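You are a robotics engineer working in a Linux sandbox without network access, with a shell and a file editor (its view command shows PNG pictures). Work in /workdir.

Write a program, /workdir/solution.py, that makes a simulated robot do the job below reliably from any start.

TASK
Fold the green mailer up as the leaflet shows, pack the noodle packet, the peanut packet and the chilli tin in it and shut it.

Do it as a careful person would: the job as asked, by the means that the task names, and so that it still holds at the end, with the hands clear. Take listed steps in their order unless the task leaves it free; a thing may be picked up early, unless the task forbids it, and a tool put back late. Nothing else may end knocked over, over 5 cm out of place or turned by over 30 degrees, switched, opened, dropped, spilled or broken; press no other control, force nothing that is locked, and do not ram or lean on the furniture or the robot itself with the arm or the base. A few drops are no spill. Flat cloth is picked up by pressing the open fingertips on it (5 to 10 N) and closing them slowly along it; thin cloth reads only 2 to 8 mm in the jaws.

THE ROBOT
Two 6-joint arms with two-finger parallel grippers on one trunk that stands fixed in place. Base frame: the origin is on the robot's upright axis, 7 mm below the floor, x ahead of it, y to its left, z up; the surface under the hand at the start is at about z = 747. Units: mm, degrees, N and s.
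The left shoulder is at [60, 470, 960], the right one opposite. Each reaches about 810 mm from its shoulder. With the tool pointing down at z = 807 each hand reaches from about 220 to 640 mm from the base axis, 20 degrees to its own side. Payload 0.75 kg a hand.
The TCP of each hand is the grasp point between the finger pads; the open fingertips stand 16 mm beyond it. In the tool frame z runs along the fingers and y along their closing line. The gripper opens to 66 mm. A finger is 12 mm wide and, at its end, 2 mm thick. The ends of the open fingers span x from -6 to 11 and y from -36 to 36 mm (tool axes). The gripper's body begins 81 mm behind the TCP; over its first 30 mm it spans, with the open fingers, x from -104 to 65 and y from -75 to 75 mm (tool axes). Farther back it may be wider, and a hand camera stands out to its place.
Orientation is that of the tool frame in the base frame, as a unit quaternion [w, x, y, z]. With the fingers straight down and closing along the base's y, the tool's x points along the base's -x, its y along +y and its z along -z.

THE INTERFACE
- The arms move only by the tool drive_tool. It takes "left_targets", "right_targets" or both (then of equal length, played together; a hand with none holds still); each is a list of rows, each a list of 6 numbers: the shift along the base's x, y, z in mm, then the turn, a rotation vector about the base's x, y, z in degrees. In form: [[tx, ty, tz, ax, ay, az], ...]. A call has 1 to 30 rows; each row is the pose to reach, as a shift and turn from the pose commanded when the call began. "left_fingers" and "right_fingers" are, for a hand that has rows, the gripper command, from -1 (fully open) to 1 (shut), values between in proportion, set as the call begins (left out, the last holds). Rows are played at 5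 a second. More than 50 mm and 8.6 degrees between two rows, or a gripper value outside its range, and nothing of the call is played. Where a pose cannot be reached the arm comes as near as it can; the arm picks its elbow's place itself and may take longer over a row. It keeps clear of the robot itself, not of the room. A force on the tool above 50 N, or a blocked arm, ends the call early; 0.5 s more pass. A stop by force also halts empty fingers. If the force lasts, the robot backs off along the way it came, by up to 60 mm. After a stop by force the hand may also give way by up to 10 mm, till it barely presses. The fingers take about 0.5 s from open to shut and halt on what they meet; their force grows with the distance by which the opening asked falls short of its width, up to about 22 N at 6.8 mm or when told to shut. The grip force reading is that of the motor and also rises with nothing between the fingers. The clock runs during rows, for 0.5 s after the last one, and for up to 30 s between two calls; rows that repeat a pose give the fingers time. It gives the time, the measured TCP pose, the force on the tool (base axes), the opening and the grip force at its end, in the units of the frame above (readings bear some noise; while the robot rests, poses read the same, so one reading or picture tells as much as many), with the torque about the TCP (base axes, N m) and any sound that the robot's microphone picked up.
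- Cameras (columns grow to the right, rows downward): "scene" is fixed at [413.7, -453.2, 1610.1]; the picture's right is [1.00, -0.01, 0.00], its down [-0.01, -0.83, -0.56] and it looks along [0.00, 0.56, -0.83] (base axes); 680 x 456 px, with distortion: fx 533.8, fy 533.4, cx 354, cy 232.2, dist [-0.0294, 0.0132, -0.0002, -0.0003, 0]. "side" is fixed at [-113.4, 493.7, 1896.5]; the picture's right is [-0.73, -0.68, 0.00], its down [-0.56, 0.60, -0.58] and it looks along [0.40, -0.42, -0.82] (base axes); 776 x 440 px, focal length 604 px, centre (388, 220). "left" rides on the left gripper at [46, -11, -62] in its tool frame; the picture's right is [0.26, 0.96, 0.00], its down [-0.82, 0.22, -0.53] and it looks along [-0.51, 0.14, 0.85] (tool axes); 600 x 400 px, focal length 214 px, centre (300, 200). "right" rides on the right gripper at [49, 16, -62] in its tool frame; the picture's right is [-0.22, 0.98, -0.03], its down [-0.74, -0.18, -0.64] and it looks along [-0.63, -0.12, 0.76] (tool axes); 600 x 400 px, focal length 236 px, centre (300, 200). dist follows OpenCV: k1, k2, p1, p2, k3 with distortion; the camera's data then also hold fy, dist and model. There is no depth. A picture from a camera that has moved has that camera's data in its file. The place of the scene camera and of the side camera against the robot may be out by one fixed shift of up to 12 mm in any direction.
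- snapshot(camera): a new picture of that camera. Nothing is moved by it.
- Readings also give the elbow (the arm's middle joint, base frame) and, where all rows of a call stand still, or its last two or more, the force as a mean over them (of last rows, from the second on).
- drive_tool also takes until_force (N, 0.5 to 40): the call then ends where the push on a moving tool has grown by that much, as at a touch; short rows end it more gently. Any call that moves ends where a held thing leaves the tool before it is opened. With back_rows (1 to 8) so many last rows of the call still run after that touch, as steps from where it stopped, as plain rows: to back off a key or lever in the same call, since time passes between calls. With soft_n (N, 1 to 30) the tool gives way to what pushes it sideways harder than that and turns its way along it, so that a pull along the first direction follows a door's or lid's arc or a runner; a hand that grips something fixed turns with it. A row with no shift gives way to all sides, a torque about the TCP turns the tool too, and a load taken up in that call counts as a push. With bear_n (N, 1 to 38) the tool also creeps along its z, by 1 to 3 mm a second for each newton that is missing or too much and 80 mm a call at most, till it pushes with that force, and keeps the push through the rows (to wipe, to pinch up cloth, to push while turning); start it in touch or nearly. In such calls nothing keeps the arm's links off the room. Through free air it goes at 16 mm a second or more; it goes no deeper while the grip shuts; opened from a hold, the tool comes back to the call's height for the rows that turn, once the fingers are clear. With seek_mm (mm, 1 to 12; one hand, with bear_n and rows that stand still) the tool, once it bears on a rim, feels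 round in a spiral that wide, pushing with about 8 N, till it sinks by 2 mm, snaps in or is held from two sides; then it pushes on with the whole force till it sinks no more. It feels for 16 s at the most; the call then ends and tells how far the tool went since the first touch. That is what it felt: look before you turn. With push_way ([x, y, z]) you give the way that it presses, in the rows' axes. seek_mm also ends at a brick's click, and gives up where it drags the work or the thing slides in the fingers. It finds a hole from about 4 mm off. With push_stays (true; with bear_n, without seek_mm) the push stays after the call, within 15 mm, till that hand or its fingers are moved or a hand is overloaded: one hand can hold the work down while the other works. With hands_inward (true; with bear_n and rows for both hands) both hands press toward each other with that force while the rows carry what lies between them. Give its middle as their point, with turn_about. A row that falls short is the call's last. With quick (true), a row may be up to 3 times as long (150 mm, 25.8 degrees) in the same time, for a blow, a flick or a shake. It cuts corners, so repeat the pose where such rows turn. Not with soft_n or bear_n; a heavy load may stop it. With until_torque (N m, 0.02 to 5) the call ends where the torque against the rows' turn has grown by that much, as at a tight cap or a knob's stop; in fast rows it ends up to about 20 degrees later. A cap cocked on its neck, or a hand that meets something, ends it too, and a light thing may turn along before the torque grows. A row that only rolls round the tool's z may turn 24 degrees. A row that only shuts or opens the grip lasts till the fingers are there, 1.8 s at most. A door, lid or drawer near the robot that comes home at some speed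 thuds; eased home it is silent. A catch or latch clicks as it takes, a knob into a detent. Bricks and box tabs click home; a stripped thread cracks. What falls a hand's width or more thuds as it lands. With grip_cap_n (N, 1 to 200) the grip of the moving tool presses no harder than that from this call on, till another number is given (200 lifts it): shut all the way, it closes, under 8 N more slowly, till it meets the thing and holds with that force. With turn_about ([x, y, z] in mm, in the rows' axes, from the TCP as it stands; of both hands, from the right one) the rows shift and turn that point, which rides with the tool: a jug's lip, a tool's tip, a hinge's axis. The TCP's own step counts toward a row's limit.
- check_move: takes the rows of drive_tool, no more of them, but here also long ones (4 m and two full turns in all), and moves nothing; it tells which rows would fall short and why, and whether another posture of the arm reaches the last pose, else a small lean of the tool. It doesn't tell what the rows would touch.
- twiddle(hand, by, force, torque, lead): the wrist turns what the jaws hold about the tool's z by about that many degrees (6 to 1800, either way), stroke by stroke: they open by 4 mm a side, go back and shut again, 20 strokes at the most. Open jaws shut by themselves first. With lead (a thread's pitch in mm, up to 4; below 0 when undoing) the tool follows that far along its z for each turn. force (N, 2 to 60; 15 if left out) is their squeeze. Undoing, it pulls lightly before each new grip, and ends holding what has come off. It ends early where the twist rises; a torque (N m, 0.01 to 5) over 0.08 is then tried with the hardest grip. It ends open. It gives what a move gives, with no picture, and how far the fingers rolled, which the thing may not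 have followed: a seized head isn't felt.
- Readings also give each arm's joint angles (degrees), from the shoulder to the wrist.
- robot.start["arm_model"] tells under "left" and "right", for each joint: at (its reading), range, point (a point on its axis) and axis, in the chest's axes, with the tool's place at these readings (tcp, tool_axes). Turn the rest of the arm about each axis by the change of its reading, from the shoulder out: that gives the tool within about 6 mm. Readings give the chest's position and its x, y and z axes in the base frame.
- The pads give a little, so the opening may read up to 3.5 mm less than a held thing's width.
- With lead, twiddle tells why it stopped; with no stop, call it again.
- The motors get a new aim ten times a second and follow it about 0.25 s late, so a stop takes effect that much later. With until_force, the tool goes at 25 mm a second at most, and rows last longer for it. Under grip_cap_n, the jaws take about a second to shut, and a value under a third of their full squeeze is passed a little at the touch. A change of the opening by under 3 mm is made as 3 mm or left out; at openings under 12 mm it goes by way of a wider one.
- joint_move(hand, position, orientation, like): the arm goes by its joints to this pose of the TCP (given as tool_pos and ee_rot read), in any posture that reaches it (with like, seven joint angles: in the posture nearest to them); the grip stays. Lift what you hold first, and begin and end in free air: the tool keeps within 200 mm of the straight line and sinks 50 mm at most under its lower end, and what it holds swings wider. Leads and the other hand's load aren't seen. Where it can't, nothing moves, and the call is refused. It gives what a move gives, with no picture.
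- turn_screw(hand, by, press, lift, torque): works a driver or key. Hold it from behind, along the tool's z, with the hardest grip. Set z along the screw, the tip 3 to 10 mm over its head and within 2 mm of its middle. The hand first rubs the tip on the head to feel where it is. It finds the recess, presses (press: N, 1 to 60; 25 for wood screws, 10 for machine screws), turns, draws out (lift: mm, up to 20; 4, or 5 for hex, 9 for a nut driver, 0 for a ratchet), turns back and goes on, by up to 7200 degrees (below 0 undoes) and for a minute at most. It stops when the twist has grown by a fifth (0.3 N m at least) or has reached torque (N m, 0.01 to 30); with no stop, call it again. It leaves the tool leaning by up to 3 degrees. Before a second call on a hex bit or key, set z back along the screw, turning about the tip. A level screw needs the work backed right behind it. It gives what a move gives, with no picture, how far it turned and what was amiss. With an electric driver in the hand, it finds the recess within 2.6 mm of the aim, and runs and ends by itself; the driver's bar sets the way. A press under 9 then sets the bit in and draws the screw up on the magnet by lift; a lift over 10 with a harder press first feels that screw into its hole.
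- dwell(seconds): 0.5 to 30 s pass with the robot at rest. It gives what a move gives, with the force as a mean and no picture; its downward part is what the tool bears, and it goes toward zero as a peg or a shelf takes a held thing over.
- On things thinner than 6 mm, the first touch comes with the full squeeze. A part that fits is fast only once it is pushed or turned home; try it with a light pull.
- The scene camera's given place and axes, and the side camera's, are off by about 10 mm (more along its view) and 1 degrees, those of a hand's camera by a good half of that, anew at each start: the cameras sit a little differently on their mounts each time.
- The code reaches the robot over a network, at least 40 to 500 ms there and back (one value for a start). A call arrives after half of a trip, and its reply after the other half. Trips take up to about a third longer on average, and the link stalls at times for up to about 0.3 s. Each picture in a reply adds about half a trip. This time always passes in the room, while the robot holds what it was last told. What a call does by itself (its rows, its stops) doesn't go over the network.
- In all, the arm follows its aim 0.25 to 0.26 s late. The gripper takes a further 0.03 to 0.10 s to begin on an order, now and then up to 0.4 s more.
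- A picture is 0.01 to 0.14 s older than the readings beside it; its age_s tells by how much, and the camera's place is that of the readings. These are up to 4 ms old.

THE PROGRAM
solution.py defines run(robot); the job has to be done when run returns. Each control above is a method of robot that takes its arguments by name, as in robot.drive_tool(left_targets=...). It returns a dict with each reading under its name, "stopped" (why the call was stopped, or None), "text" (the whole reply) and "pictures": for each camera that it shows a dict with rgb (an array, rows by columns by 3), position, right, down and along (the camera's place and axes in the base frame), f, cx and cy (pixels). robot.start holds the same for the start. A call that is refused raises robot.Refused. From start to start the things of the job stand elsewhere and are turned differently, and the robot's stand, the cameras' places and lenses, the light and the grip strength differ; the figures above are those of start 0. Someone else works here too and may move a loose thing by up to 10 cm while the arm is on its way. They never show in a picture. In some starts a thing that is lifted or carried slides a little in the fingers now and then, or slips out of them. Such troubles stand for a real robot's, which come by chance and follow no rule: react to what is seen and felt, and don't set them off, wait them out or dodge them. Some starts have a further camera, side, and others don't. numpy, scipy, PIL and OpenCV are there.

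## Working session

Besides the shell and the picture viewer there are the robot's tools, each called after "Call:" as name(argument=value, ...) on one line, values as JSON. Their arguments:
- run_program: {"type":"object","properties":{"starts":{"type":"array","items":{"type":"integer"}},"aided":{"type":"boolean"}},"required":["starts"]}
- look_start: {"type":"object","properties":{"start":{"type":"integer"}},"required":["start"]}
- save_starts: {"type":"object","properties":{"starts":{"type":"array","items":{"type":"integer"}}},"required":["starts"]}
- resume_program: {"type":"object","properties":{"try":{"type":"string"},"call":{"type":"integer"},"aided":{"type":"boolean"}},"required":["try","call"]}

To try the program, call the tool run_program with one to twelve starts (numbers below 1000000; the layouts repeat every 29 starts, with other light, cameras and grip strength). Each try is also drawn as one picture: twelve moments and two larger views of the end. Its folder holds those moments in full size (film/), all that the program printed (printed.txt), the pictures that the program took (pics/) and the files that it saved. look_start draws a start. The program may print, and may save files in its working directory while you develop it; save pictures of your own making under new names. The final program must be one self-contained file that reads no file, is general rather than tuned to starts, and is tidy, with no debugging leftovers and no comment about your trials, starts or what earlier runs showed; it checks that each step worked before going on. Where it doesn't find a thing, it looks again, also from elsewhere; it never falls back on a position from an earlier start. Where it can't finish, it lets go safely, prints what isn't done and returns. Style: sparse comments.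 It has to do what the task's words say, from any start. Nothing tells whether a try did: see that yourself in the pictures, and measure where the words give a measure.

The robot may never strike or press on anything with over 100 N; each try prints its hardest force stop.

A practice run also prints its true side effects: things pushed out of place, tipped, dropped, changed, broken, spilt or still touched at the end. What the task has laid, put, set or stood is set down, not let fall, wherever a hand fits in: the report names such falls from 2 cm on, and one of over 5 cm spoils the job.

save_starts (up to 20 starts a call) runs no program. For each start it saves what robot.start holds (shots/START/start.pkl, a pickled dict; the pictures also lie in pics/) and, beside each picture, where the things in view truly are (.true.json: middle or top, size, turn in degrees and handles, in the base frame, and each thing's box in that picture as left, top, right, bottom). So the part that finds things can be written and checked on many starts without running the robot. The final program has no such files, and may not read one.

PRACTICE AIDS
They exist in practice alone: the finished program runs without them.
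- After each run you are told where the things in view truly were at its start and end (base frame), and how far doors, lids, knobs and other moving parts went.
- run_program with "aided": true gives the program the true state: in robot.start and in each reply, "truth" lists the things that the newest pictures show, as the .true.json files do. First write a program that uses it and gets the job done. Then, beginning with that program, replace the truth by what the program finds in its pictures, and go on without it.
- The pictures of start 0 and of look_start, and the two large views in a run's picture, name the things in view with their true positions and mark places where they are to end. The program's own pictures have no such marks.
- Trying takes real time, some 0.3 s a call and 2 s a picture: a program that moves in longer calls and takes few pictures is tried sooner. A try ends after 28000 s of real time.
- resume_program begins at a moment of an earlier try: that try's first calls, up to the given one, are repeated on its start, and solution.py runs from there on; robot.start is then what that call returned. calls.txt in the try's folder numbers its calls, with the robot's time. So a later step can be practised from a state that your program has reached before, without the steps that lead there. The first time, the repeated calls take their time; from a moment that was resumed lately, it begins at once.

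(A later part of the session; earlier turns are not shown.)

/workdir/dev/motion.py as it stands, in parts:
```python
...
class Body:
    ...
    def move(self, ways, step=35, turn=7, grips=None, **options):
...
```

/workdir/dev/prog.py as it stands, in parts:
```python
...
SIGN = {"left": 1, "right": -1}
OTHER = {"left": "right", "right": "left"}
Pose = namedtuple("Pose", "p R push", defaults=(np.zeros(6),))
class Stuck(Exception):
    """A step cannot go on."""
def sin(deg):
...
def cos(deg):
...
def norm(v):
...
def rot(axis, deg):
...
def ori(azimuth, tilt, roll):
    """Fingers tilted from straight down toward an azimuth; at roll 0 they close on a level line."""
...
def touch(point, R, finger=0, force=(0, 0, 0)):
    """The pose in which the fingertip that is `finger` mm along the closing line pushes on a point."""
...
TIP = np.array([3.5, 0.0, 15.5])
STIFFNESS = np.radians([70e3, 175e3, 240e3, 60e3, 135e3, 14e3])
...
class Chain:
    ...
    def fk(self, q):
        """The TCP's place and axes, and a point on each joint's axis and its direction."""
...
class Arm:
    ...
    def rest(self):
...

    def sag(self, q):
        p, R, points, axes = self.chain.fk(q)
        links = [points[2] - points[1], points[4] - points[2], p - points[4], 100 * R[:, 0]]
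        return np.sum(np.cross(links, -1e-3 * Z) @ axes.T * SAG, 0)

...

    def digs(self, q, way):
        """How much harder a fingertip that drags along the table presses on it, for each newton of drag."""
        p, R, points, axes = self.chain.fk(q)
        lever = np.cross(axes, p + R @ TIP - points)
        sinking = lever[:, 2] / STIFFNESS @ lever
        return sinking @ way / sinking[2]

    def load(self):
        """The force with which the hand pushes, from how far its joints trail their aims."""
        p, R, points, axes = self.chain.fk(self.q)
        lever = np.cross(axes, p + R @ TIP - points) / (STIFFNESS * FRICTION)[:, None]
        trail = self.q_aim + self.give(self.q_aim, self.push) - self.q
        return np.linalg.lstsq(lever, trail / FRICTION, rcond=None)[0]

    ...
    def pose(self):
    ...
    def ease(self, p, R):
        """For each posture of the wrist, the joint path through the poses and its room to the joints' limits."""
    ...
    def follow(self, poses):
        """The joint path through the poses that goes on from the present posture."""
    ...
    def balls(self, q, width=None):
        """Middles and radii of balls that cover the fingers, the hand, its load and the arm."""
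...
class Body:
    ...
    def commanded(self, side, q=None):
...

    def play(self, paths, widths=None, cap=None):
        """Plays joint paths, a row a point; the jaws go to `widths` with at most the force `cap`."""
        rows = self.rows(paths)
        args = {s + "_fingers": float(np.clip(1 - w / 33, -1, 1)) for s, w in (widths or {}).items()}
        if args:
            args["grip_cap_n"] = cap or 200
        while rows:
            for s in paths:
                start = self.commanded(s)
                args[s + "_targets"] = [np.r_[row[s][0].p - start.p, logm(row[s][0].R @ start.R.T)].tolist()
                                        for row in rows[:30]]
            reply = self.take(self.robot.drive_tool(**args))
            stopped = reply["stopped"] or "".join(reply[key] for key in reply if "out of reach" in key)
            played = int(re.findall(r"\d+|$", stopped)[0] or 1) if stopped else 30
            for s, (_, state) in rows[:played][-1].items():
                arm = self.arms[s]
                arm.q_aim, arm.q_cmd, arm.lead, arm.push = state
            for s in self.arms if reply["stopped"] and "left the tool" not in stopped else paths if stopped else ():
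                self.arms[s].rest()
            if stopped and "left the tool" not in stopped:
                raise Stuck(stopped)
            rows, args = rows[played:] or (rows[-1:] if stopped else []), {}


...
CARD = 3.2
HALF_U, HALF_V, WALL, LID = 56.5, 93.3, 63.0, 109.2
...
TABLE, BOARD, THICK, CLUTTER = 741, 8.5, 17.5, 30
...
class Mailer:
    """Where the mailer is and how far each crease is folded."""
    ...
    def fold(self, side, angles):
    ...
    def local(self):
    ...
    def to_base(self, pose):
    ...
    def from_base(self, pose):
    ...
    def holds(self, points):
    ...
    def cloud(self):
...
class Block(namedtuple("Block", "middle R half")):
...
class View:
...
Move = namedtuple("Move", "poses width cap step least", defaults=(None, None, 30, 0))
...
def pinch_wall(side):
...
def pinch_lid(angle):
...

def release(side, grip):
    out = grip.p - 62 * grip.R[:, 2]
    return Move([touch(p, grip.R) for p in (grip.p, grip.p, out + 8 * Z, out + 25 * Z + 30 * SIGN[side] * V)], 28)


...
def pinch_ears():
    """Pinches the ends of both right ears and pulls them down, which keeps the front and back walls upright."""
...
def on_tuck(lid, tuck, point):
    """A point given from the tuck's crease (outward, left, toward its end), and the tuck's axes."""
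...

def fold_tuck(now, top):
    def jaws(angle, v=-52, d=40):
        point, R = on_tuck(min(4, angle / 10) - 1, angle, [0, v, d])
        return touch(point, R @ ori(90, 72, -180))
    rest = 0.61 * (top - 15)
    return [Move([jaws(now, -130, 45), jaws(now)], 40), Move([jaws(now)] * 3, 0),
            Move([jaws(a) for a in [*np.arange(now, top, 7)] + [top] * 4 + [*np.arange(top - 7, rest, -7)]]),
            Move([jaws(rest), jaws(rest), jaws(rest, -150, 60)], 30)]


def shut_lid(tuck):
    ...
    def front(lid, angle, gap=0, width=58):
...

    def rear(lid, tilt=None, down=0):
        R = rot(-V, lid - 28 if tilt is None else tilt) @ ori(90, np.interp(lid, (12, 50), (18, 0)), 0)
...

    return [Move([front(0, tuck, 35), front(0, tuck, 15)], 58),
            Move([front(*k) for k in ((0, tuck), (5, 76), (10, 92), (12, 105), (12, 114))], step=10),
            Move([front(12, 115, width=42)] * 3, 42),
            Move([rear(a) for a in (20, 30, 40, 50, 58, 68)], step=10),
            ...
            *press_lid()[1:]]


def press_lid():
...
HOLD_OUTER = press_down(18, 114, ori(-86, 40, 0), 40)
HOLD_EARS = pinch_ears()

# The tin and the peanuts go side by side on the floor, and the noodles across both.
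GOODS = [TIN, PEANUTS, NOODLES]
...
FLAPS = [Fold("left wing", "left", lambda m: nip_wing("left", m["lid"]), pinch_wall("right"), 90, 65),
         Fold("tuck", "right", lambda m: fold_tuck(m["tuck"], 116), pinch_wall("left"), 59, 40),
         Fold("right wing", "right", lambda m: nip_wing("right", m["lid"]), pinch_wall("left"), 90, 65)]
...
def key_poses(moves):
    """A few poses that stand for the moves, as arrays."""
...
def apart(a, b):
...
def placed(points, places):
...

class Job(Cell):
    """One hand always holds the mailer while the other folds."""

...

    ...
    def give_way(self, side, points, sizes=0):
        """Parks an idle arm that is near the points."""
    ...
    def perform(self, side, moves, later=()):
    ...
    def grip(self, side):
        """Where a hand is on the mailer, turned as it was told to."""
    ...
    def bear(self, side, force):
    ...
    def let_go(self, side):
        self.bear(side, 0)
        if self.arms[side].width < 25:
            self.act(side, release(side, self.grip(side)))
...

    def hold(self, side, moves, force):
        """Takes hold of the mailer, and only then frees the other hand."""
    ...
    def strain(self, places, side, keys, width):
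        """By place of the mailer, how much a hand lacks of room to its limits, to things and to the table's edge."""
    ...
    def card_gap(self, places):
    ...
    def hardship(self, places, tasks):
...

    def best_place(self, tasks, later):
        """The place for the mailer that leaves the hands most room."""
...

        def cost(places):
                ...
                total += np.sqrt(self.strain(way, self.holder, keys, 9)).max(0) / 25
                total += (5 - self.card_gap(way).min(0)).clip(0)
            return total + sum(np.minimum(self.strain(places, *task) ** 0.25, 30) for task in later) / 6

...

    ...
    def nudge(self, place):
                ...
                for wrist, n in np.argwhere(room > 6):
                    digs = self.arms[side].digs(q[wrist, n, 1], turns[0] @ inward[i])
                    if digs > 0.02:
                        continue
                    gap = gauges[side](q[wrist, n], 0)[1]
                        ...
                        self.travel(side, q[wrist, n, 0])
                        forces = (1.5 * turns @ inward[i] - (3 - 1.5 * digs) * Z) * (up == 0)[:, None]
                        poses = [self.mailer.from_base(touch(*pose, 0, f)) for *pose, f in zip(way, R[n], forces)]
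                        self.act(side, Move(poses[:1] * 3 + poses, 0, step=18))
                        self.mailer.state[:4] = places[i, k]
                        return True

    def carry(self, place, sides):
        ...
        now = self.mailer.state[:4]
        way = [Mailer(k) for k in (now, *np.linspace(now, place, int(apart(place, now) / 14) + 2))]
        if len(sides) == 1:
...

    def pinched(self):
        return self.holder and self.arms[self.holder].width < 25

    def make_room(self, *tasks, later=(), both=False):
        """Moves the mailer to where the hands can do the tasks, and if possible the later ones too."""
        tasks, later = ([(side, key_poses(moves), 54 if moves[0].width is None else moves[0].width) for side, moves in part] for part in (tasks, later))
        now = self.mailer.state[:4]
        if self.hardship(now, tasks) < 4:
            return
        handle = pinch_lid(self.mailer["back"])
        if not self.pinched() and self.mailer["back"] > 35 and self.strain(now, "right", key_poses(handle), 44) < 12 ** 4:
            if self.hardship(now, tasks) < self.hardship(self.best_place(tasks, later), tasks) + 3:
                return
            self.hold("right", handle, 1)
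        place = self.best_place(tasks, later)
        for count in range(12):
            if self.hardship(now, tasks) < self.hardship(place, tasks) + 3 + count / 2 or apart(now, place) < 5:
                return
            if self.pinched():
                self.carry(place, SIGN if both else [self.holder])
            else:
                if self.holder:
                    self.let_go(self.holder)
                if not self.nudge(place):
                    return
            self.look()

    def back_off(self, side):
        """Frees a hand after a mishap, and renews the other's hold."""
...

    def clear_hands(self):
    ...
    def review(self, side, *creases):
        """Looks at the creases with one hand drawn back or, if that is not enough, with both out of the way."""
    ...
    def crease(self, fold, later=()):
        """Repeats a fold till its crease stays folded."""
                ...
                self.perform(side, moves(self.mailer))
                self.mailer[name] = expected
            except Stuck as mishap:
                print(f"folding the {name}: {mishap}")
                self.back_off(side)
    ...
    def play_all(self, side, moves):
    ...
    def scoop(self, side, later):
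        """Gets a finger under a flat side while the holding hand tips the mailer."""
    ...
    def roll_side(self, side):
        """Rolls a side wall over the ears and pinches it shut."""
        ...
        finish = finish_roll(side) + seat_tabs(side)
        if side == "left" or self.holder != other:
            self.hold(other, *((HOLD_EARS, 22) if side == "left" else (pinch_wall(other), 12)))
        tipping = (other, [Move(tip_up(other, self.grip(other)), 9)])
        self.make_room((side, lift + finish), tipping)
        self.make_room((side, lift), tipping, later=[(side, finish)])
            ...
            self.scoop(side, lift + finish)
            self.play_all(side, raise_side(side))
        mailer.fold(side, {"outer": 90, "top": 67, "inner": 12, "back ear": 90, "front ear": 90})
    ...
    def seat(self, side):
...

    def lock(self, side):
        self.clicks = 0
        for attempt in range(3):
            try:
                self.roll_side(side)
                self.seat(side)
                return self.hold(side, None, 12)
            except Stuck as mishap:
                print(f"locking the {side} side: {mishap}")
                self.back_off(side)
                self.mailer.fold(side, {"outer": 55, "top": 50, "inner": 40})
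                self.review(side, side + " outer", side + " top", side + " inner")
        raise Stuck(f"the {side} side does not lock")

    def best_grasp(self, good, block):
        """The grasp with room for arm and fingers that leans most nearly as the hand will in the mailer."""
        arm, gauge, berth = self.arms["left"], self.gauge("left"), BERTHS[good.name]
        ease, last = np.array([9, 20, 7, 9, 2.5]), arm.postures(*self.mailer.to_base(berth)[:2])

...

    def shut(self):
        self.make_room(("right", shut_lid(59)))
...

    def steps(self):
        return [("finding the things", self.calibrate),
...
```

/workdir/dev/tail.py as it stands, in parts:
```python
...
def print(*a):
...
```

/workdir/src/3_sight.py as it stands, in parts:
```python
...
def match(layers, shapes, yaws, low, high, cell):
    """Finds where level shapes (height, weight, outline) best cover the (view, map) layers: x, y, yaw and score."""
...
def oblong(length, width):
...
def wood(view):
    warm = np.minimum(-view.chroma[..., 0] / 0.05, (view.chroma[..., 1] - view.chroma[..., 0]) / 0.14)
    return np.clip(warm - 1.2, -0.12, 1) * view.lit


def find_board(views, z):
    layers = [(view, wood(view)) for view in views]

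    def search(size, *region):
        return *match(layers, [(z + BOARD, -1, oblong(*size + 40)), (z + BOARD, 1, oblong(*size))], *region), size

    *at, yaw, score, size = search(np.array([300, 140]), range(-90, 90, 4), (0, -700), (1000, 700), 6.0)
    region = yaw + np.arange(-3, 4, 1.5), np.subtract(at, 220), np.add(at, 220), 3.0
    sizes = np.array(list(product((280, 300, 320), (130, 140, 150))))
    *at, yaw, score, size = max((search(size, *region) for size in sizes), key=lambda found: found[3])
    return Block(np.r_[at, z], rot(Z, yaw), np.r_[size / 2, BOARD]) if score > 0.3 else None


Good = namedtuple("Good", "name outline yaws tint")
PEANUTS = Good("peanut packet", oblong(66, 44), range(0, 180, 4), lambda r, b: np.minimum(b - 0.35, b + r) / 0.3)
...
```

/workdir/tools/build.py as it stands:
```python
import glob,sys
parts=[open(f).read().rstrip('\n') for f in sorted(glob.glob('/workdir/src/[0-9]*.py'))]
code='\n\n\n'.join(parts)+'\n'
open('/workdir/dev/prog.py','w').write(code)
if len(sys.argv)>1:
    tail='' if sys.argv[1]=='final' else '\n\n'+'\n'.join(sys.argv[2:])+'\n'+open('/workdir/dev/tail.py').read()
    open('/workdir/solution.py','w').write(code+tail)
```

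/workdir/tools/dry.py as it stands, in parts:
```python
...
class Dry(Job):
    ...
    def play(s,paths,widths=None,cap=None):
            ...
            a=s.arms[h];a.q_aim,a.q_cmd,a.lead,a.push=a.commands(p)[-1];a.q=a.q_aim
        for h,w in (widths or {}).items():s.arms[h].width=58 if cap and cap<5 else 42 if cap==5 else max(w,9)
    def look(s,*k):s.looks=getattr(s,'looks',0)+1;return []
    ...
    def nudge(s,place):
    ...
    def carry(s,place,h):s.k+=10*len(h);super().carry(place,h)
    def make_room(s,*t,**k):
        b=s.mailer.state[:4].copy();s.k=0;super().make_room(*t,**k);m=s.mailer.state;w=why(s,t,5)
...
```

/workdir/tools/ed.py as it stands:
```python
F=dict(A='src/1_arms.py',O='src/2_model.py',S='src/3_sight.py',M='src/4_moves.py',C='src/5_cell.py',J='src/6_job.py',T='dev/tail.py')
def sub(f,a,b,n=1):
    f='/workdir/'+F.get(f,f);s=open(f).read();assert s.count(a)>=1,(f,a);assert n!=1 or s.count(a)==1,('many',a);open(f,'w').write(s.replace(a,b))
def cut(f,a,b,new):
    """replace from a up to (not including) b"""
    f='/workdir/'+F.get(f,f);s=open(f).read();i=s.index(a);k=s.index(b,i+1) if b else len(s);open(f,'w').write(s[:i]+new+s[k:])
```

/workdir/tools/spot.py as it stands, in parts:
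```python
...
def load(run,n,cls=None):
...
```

View /workdir/view/a.png

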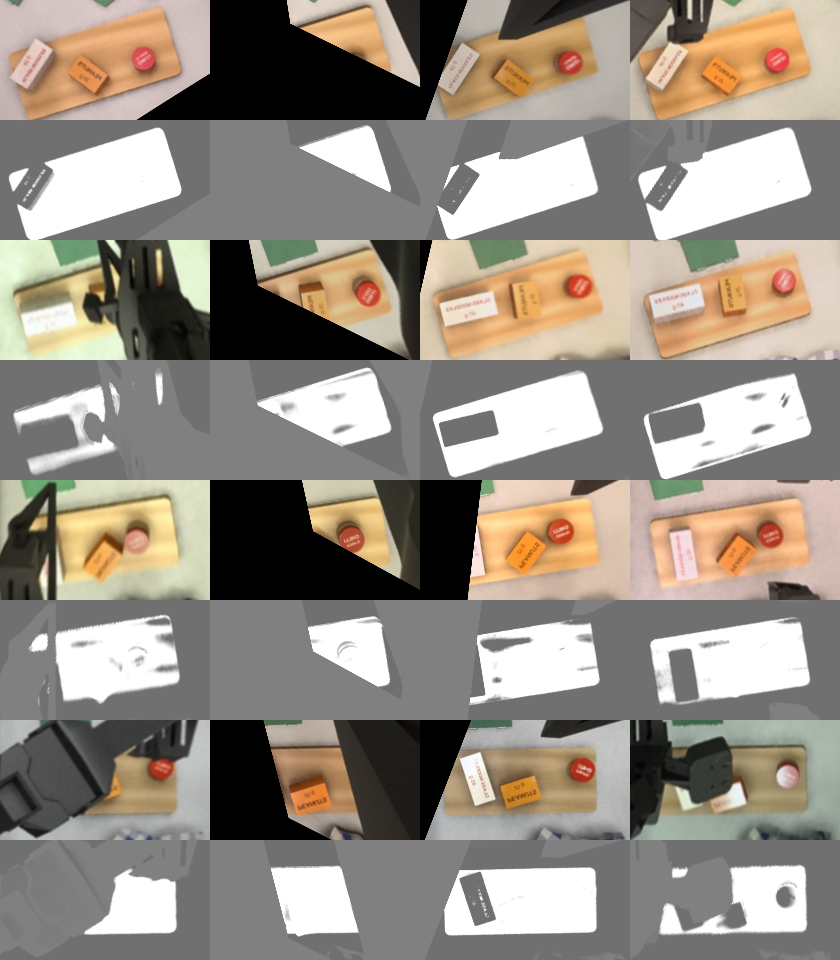

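```bash
cd /workdir && cat > /tmp/e.py <<'EOF'
import sys;sys.path.insert(0,'tools')
from ed import *
sub('S','warm - 1.2, -0.12, 1','warm - 1.2, -0.5, 1')
cut('S','def find_board','Good = namedtuple','''def find_board(views, z):
    layers, size = [(view, wood(view)) for view in views], np.array([300, 140])
    shapes = [(z + BOARD, -1, oblong(*size + 40)), (z + BOARD, 1, oblong(*size))]
    *at, yaw, score = match(layers, shapes, range(-90, 90, 4), (0, -700), (1000, 700), 6.0)
    region = yaw + np.arange(-3, 4, 1.5), np.subtract(at, 220), np.add(at, 220), 3.0
    fits = {size: match(layers, [(z + BOARD, 1, oblong(*size))], *region) for size in product(range(280, 330, 12), (132, 140, 148))}
    size = max(fits, key=lambda size: fits[size][3] * np.prod(size))
    return Block(np.r_[fits[size][:2], z], rot(Z, fits[size][2]), np.r_[size, 2 * BOARD] / 2) if score > 0.25 else None


''')
# wing as a handle
sub('M','def release','''def pinch_wing(angle):
    def jaws(d, angle=angle + 3):
        return touch((187, -82 - d * cos(angle), d * sin(angle)), ori(90, 58, -90))
    return [Move([jaws(85), jaws(85), jaws(45), jaws(26, 32)], 22, step=12), Move([jaws(26, 32)] * 5, 0, least=0.8)]


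def release''')
sub('J','''        handle = pinch_lid(self.mailer["back"])
        if not self.pinched() and self.mailer["back"] > 35 and self.strain(''','''        back, wing = self.mailer["back"], self.mailer["right wing"]
        handle = pinch_lid(back) if back > 34 else pinch_wing(wing) if back < 8 and wing > 14 else None
        if not self.pinched() and handle and self.strain(''')
sub('J','''                    digs = self.arms[side].digs(q[wrist, n, 1], turns[0] @ inward[i])
                    if digs > 0.02:
''','''                    if self.arms[side].digs(q[wrist, n, 1], turns[0] @ inward[i]):
''')
sub('J','(3 - 1.5 * digs) * Z','3.5 * Z')
cut('A','    def digs','    def load','''    def digs(self, q, way):
        """Whether the drag on a fingertip that slides along the table wedges it against the table."""
        p, R, points, axes = self.chain.fk(q)
        lever = np.cross(axes, p + R @ TIP - points)
        return lever[:, 2] / STIFFNESS @ lever @ (way - 0.02 * Z) > 0

''')
# stops reset both arms
cut('A','    def play(self','        args = {s + "_fingers"','''    def play(self, paths, widths=None, cap=None):
        """Plays joint paths, a row a point; the jaws go to `widths` with at most the force `cap`."""
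        rows = self.rows(paths)
        still = {s: (self.commanded(s), (arm.q_aim, arm.q_cmd, arm.lead, arm.push)) for s, arm in self.arms.items()}
''')
sub('A','''            for s in paths:
                start''','''            for s in rows[0]:
                start''')
cut('A','            for s in self.arms if reply["stopped"] and','            if stopped and "left the tool" not in stopped:\n                raise','''            for s in self.arms if reply["stopped"] else rows[0] if stopped else ():
                self.arms[s].rest()
''')
sub('A','''            rows, args = rows[played:] or (rows[-1:] if stopped else []), {}''','''            rows, args = [{**still, **row} for row in rows[played:] or rows[-1:]] if stopped else rows[played:], {}''')
# lock is not repeated once the tabs have clicked
cut('J','    def lock(self','    def best_grasp','''    def lock(self, side):
        self.clicks = 0
        for _ in range(4):
            try:
                self.roll_side(side)
                self.seat(side)
                self.hold(side, None, 12)
            except Stuck as mishap:
                print(f"locking the {side} side: {mishap}")
                self.back_off(side)
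            if self.clicks >= 2:
                return
            self.mailer.fold(side, {part: 0.61 * max(0, self.mailer[f"{side} {part}"] - 15) for part in ("outer", "top", "inner")})
            self.clear_hands()
            self.review(side, side + " outer", side + " top", side + " inner")
        raise Stuck(f"the {side} side does not lock")

''')
EOF
python3 /tmp/e.py && python3 tools/build.py && python3 tools/board.py; grep -n "^def locate" -A42 src/3_sight.py
```

```text
0:7,-1,-3 | 1:10,-7,-1 | 2:4,-8,0 | 3:-7,5,3 | 4:1,-0,-3 | 5:-4,-0,-7 | 6:7,1,-5 | 7:none | 8:1,3,8 | 9:none | 10:4,-8,-3 | 11:none | 12:-12,-3,-5 | 13:0,2,-5 | 14:1,-7,-1 | 15:0,-3,-11 | 16:4,-6,-9 | 17:5,-1,1 | 18:-0,1,-13 | 19:none | 20:7,7,-2 | 21:3,-5,-1 | 22:-9,12,-1 | 23:1,0,3 | 24:5,-7,-11 | 25:0,-2,-5 | 26:2,-8,-9 | 27:none | 28:none | 29:-2,-4,-4 | 30:2,1,-6 | 31:1,7,-2 | 32:-3,1,1 | 33:3,-3,0 | 34:-4,-0,-7 | 35:6,2,0 | 36:0,5,-5 | 37:none | 38:0,0,-1 | 39:-2,-2,3
192:def locate(views, mailer, creases, rng=None):
193-    """The mailer as the views show it, the share of its outline that agrees, and the doubt in its place.
194-
195-    The named creases may have any angle. With a random generator the search reaches far.
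196-    """
197-    named = [STATE.index(name) for name in creases]
198-    springy = ["lid"] if mailer["right top"] > 10 else [k for k in ("front", "back") if mailer[k] > 10 > mailer["left top"]]
199-    walls = [STATE.index(name) for name in springy]
200-    steps, price = np.zeros((2, len(STATE)))
201-    for keys, step, cost in (([0, 1], 48, 0.06), (3, 16, 0.2), (walls, 12, 0.5), (named, 24, 0.04)):
202-        steps[keys], price[keys] = step, cost
203-
204-    def score(state):
205-        frames = Mailer(state).frames()
206-        return sum(view.cover(*frames) for view in views) - np.abs(state - mailer.state) @ price
207-
208-    state = mailer.state
209-    if rng:
210-        state = breed(lambda states: [-score(s) for s in states], state, Mailer([70, 70, 0, 15]).state, rng)
211-    state = climb(score, climb(score, state, Mailer(steps[:4]).state, 4), steps, 4)
212-    for k in named:
213-        other = max((np.r_[state[:k], angle, state[k + 1:]] for angle in range(-75, 121, 15)), key=score)
214-        if score(other) > score(state) + 3:
215-            state = climb(score, other, steps, 4)
216-    seen = Mailer(state)
217-    if score(state) < score(np.r_[mailer.state[:4], state[4:]]) + 5 * len(views):
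218-        seen.state[:4] = mailer.state[:4]
219-    spread = np.r_[5, 5, 0.3, 3, np.where(np.abs(state[4:]) < 3, 0.7, 2.5)]
220-    spread[walls + named] = 8
221-    doubt = fit(views, seen, spread, (8, 5, 3, 3))[1]
222-    good, bad = np.sum([view.agreement(*seen.frames()) for view in views], 0)
223-    seen.state = np.where(steps > 0, seen.state, mailer.state)
224-    return seen, good / (good + bad + 10), np.max(doubt[[0, 1, 3]] / [1, 1, 0.6])
225-
226-
227-def level_grid(low, high, cell):
228-    return np.stack(np.meshgrid(*(np.arange(a, b, cell) for a, b in zip(low, high))), -1)
229-
230-
231-def stamp(parts, yaw, cell):
232-    """A picture of (weight, outline) parts, turned about its middle."""
233-    half = int(max(norm(outline).max() for _, outline in parts) / cell) + 3
234-    image = np.zeros((2 * half + 1, 2 * half + 1), np.float32)
```

```bash
cd /workdir && cat > /tmp/e.py <<'EOF'
import sys;sys.path.insert(0,'tools')
from ed import *
cut('M','def fold_tuck','    def rear(','''def fold_tuck(lid, now, top=116):
    """Pinches the tuck from the side, sets the lid upright by it and bends it forward."""
    def jaws(angle, v=-52, d=40, lid=None):
        point, R = on_tuck(min(4, angle / 10) - 1 if lid is None else lid, angle, [0, v, d])
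        return touch(point, R @ ori(90, 72, -180))

    rest, upright = 0.61 * (top - 15), np.arange(lid, -14, -6) if lid > 8 else []
    return [Move([jaws(now, -130, 45, lid), jaws(now, lid=lid)], 40), Move([jaws(now, lid=k) for k in (lid, lid, lid, *upright)], 0),
            Move([jaws(a) for a in [*np.arange(now, top, 7)] + [top] * 4 + [*np.arange(top - 7, rest, -7)]]),
            Move([jaws(rest), jaws(rest), jaws(rest, -150, 60)], 30)]


def shut_lid(lid, tuck):
    """The front finger holds the tuck bent in while the rear one swings the lid down."""
    def front(lid, angle, gap=0, width=58):
        return touch(on_tuck(lid, angle, [1.6 + gap, 0, 40])[0], rot(V, 16) @ ori(90, 18, 0), width / 2)

''')
cut('M','    return [Move([front(0, tuck, 35)','            Move([front(12, 115','''    return [Move([front(lid, tuck, 35), front(lid, tuck, 15)], 58),
            Move([front(*k) for k in ((lid, tuck), (5 + lid / 2, 76), (10, 92), (12, 105), (12, 114))], step=10),
''')
sub('M','HOLD_EARS = pinch_ears()\n','HOLD_EARS = pinch_ears()\nHOLD_RIM = [Move([touch((28, 91 + up, WALL + CARD / 2 + up), ori(-90, 58, 90)) for up in (40, 15, 4, 0, 0)], 0)]\n')
sub('M','fold_tuck(m["tuck"], 116)','fold_tuck(m["lid"], m["tuck"])')
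sub('J','''        self.bear(side, 0)
        if self.arms[side].width < 25:''','''        self.bear(side, 0)
        if self.arms[side].pinches():''')
sub('J','return self.holder and self.arms[self.holder].width < 25','''return self.holder and self.arms[self.holder].pinches()

    def handle(self):
        """How the right hand can pinch the mailer as it is now, if at all."""
        mailer = self.mailer
        if mailer["right top"] > 70:
            return mailer["lid"] < 20 and pinch_wall("right")
        if mailer["back"] > 8:
            return mailer["back"] > 34 and pinch_lid(mailer["back"])
        return mailer["right wing"] > 14 and pinch_wing(mailer["right wing"])''')
sub('A','''    def sag(self''','''    def pinches(self):
        return 0.5 < self.width < 25

    def sag(self''')
cut('J','        back, wing = self.mailer["back"]','        if not self.pinched() and handle','        handle = self.handle()\n')
sub('J','later=(), both=False):','later=(), both=False, bearable=np.inf):')
sub('J','''        for count in range(12):''','''        for count in range(12 if self.hardship(place, tasks) < bearable else 0):''')
sub('J','self.make_room((side, lift + finish), tipping)','self.make_room((side, lift + finish), tipping, bearable=14)')
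cut('J','        way = [Mailer(k) for k in (now','        self.mailer.state[:4] = place\n','''        way = np.array([now, *np.linspace(now, place, int(apart(place, now) / 14) + 2)])
        if len(sides) == 1:
            self.give_way(OTHER[self.holder], placed(self.mailer.local().cloud(), way))
        grips = {side: touch(*self.grip(side)[:2], 0, -Z) for side in sides}
        self.play({side: self.arms[side].follow([Mailer(k).to_base(grip) for k in way]) for side, grip in grips.items()})
''')
sub('J','''        if side == "left" or self.holder != other:
            self.hold(other, *((HOLD_EARS, 22) if side == "left" else (pinch_wall(other), 12)))
''','''        if self.holder == other and side == "left" and self.grip(other).p[0] < 5.5:
            self.let_go(other)
        if side == "left" or self.holder != other:
            self.hold(other, *((HOLD_EARS, 22) if side == "left" else (pinch_wall(other), 12)))
''')
cut('J','    def shut(self','    def steps','''    def tucked_in(self):
        return self.mailer.local().holds(on_tuck(self.mailer["lid"], self.mailer["tuck"], [-6, 0, 45])[0])

    def shut(self):
        mailer = self.mailer
        for _ in range(4):
            if not self.tucked_in() and (mailer["lid"] > 13 or mailer["tuck"] < 40):
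                self.crease(FLAPS[1]._replace(grip=HOLD_RIM))
            try:
                self.make_room(("right", shut_lid(0, 59)), ("left", HOLD_RIM))
                self.hold("left", HOLD_RIM, 12)
                self.perform("right", press_lid() if self.tucked_in() else shut_lid(mailer["lid"], mailer["tuck"]))
                mailer["lid"] = mailer["tuck"] = 90
            except Stuck as mishap:
                print(f"shutting the lid: {mishap}")
                self.back_off("right")
            self.review("right", "lid", "tuck")
            if mailer["lid"] > 84:
                return
        raise Stuck("the lid does not stay shut")

''')
sub('J','''                self.mailer[name] = expected
''','''                self.mailer[name] = expected
                self.mailer["lid"] *= name != "tuck"
''')
sub('tools/dry.py',"else max(w,9)","else max(w,9*(h=='right' or s.mailer.from_base(s.arms[h].pose()).p[2]<60))")
EOF
python3 /tmp/e.py && python3 tools/build.py && cat > /tmp/d.py <<'EOF'
import sys;sys.path[:0]=['/workdir/tools','/workdir/dev']
from spot import *
j=load('137_start9',497);L,Rr=j.arms['left'],j.arms['right']
for roll in (90,-90):
  for tilt in (50,58):
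    P=touch((28,91,64.6),ori(-90,tilt,roll));q,room=L.ease(*j.mailer.to_base(key_poses([Move([P])]))[:2]);m,r=L.balls(q[0,0],0)
    q2,_=Rr.ease(*j.mailer.to_base(key_poses(shut_lid(0,59)))[:2]);m2,r2=Rr.balls(q2[0],42)
    print(roll,tilt,room,P.R[:,0],(norm(m2[:,:,None]-m)-r-r2[:,None]).min((1,2)).round())
EOF
python3 /tmp/d.py; python3 tools/dry.py 18 22 5 28
```

```text
90 50 [26.5 17.9] [-1. -0. -0.] [118. 113. 109.  94.  91.  90.  80.  64.  52.  50.  56.  58.  50.  37.  20.  19.  43.  83.]
90 58 [24.4 24.4] [-1. -0. -0.] [135. 129. 125. 109. 105. 105.  95.  78.  65.  60.  65.  65.  59.  47.  32.  30.  55.  94.]
-90 50 [19.1 27.4] [ 1.  0. -0.] [118. 113. 109.  93.  89.  90.  81.  65.  56.  56.  60.  55.  56.  43.  25.  24.  47.  86.]
-90 58 [25.3 25.3] [ 1.  0. -0.] [135. 130. 125. 108. 104. 104.  96.  79.  68.  65.  75.  69.  72.  52.  36.  34.  58.  97.]
18 / 3>259,-165,-24(card:boar5) 10>270,-168,-14(card:leaf5) 10>294,-187,-4 / 10>379,-188,-2 / 10>313,-178,15 10>391,-213,11 10>407,-201,10 10>374,-209,23 10>389,-212,14 / 10>318,-173,-12(0:j13) 20>338,-127,-9 / / 10>380,-69,-26 / 10>364,-65,-8 / / | 726s 127h cpu74
22 / 1.1>254,-159,-27(card:boar2) 10>301,-202,-5 / 10>384,-192,5 / 10>328,-214,19 10>424,-191,17 10>403,-201,33 10>411,-194,20 / -(0:j5-37) <locking the left side: the left hand does not reach [327.  40. 784.]> / <locking the right side: the left hand does not reach [ 344. -112.  838> / 3.1>341,-142,33(0:far-39 0:plat1 1:far-34 1:plat-16 2:j1-14 card:boar1) <packing the chilli tin: the left hand does not reach [ 347. -147.  848> <packing the chilli tin: the left hand does not reach [ 347. -147.  848> <packing the chilli tin: the left hand does not reach [ 347. -147.  848> <packing the chilli t
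5 / 2>325,-218,5 / 10>387,-229,13 / 10>333,-253,4 10>370,-233,-0 10>367,-257,32 10>390,-229,14 / -(0:j5-46) 20>347,-122,-1 / / 10>358,-104,-19 [p l15 t-1] / 10>381,-122,-3 / / | 593s 87h cpu41
28 / 2.1>377,-196,-6 10>390,-193,-6 / 10>460,-201,10 / 10>404,-205,5 10>461,-163,36 10>468,-165,31 / 10>422,-96,18 10>446,-96,30 <locking the left side: the left hand does not reach [320. 121. 806.]> / 10>432,-100,21 / 10>417,-68,18(0:j1-9 1:j1-2 card:boar4) [p l13 t7] / 10>436,-115,22 10>429,-104,20 10>416,-133,11 / 10>407,-152,7 / | 687s 126h cpu62
```

```bash
cd /workdir && cat > /tmp/e.py <<'EOF'
import sys;sys.path.insert(0,'tools')
from ed import *
cut('J','    def make_room','    def back_off','''    def make_room(self, *tasks, later=(), both=False):
        """Moves the mailer to where the hands can do the tasks, and if possible the later ones too."""
        tasks, later, now, handle = sketches(tasks), sketches(later), self.mailer.state[:4], self.handle()
        if self.hardship(now, tasks) < 4:
            return
        if not self.pinched() and handle and self.strain(now, "right", key_poses(handle), 44) < 12 ** 4:
            if self.hardship(now, tasks) < self.least_hardship(tasks) + 3:
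                return
            self.hold("right", handle, 1)
        place = self.best_place(tasks, later)
        for count in range(12):
            if self.hardship(now, tasks) < self.hardship(place, tasks) + 3 + count or apart(now, place) < 5:
                return
            if self.pinched():
                self.carry(place, SIGN if both else [self.holder])
            else:
                if self.holder:
                    self.let_go(self.holder)
                if not self.nudge(place):
                    return
            self.look()

''')
sub('J','    def best_place(self, tasks, later):','''    def least_hardship(self, tasks):
        return self.hardship(self.best_place(tasks), tasks)

    def best_place(self, tasks, later=()):''')
sub('J','class Job(Cell)','''def sketches(tasks):
    """For each hand and its moves: the hand, a few poses and the jaws' opening."""
    return [(side, key_poses(moves), 54 if moves[0].width is None else moves[0].width) for side, moves in tasks]


class Job(Cell)''')
cut('J','        self.make_room((side, lift + finish), tipping, bear','            self.play_all(side, raise_side','''        ahead = finish
        if self.least_hardship(sketches([(side, lift + finish), tipping])) > 10:
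            # The mailer can come nearer to this arm only once the side is off the table.
            ahead = [Move([Pose(pose.p + 90 * SIGN[side] * V, pose.R) for pose in move.poses]) for move in finish]
        self.make_room((side, lift + ahead), tipping)
        if bent:
            self.perform(side, lift, ahead)
        else:
            self.scoop(side, lift + ahead)
''')
sub('M','ori(-90, 58, 90)) for up','ori(-90, 56, 90)) for up')
EOF
python3 /tmp/e.py && python3 tools/build.py && python3 tools/dry.py 22 5 28 4 8 21 | cut -c1-420
```

```text
22 / 1.1>254,-159,-27(card:boar2) 10>301,-202,-5 / 10>384,-192,5 / 10>328,-214,19 10>424,-191,17 10>403,-201,33 10>411,-194,20 / 10>383,-187,2 20>348,-119,-8 / / 10>384,-63,-27 / 10>366,-61,-8 / / | 638s 103h cpu57
5 / 2>325,-218,5 / 10>387,-229,13 / 10>333,-253,4 10>370,-233,-0 10>367,-257,32 10>390,-229,14 / 10>317,-219,0 20>323,-135,-6 / / 10>359,-105,-20 [p l13 t0] / 10>360,-100,-7 / / | 607s 92h cpu46
28 / 2.1>377,-196,-6 10>390,-193,-6 / 10>460,-201,10 / 10>404,-205,5 10>461,-163,36 10>468,-165,31 / 10>451,-140,26 20>425,-79,8 / / 10>417,-61,-17 / 10>406,-67,-3 / 10>405,-128,-4 / | 691s 122h cpu63
4 / 3.1>274,-230,-11(1:plat5) 10>297,-231,-7 10>301,-236,-5 / 10>379,-239,4 / 10>325,-269,4(0:j13 0:nood4) 10>412,-240,12(0:j14) 10>306,-290,18 10>371,-246,8 / 10>312,-229,-0 20>327,-139,-12 / 10>337,-141,-9 / 10>373,-118,-41(2:j12) / 10>379,-121,-3 / / | 657s 100h cpu71
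8 / 3>387,-252,6(1:j1-3 card:boar1) -(1:j1-3 card:boar1) 10>390,-268,3 / 10>459,-254,16(1:j1-0) / 2>425,-260,16(1:j15) 10>415,-259,20 10>402,-260,12 10>397,-258,11(0:j1-3 0:nood-2 card:boar5) 10>385,-257,5(0:j11) 10>436,-263,43 10>403,-260,11 / 10>533,-5,-3 / / 10>535,45,-2 / 10>545,41,14 10>540,-8,-14 / 10>435,-151,-7 / | 779s 139h cpu86
21 / 4>383,-193,6 / 10>429,-193,11 / 10>399,-217,10 10>423,-191,16 10>426,-194,41 10>402,-196,16 / 10>371,-194,5 20>368,-109,-4 / / 10>378,-68,-15 / 10>381,-64,-6 / / | 640s 109h cpu46
```

```bash
cd /workdir && cat > /tmp/e.py <<'EOF'
import sys;sys.path.insert(0,'tools')
from ed import *
sub('J','total += (5 - self.card_gap(way).min(0)).clip(0)','total += 3 * (min(5, self.card_gap(now)) - self.card_gap(np.linspace(now, places, 8)[1:-1]).min(0)).clip(0)')
EOF
python3 /tmp/e.py && python3 tools/build.py dev && python3 tools/dry.py 8 16 | cut -c1-420; df -h /workdir | tail -1; du -sh runs
```

```text
8 / 3>387,-252,6(1:j1-3 card:boar1) 10>384,-254,5(1:j1-3 card:boar3) 10>389,-263,4 / 10>456,-254,17(1:j12 card:boar5) / 4>426,-255,20(card:boar5) 10>407,-260,15 10>392,-258,9(0:j1-3 0:nood-2 card:boar5) 10>391,-256,7(0:j11 card:boar5) 10>432,-268,37(0:j15) 10>413,-260,14 / 10>382,-257,3(0:j1-8 card:boar5) 20>410,-139,-19(0:j13) / 10>400,-137,-7 / 10>533,32,-4 / 10>541,38,13 10>546,11,-15 / 10>462,-165,-6(0:far1 1:j11
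16 / 2>325,-212,8 10>378,-218,4 / 10>388,-222,11 / 10>309,-244,8 10>414,-218,14 10>330,-241,24 10>349,-238,3 / 10>325,-216,2 20>331,-127,-4 / / 10>371,-92,-25 / 10>369,-88,-6 / / | 689s 131h cpu73
/dev/vda        252G  5.1G   77G   7% /
3.4G	runs
```

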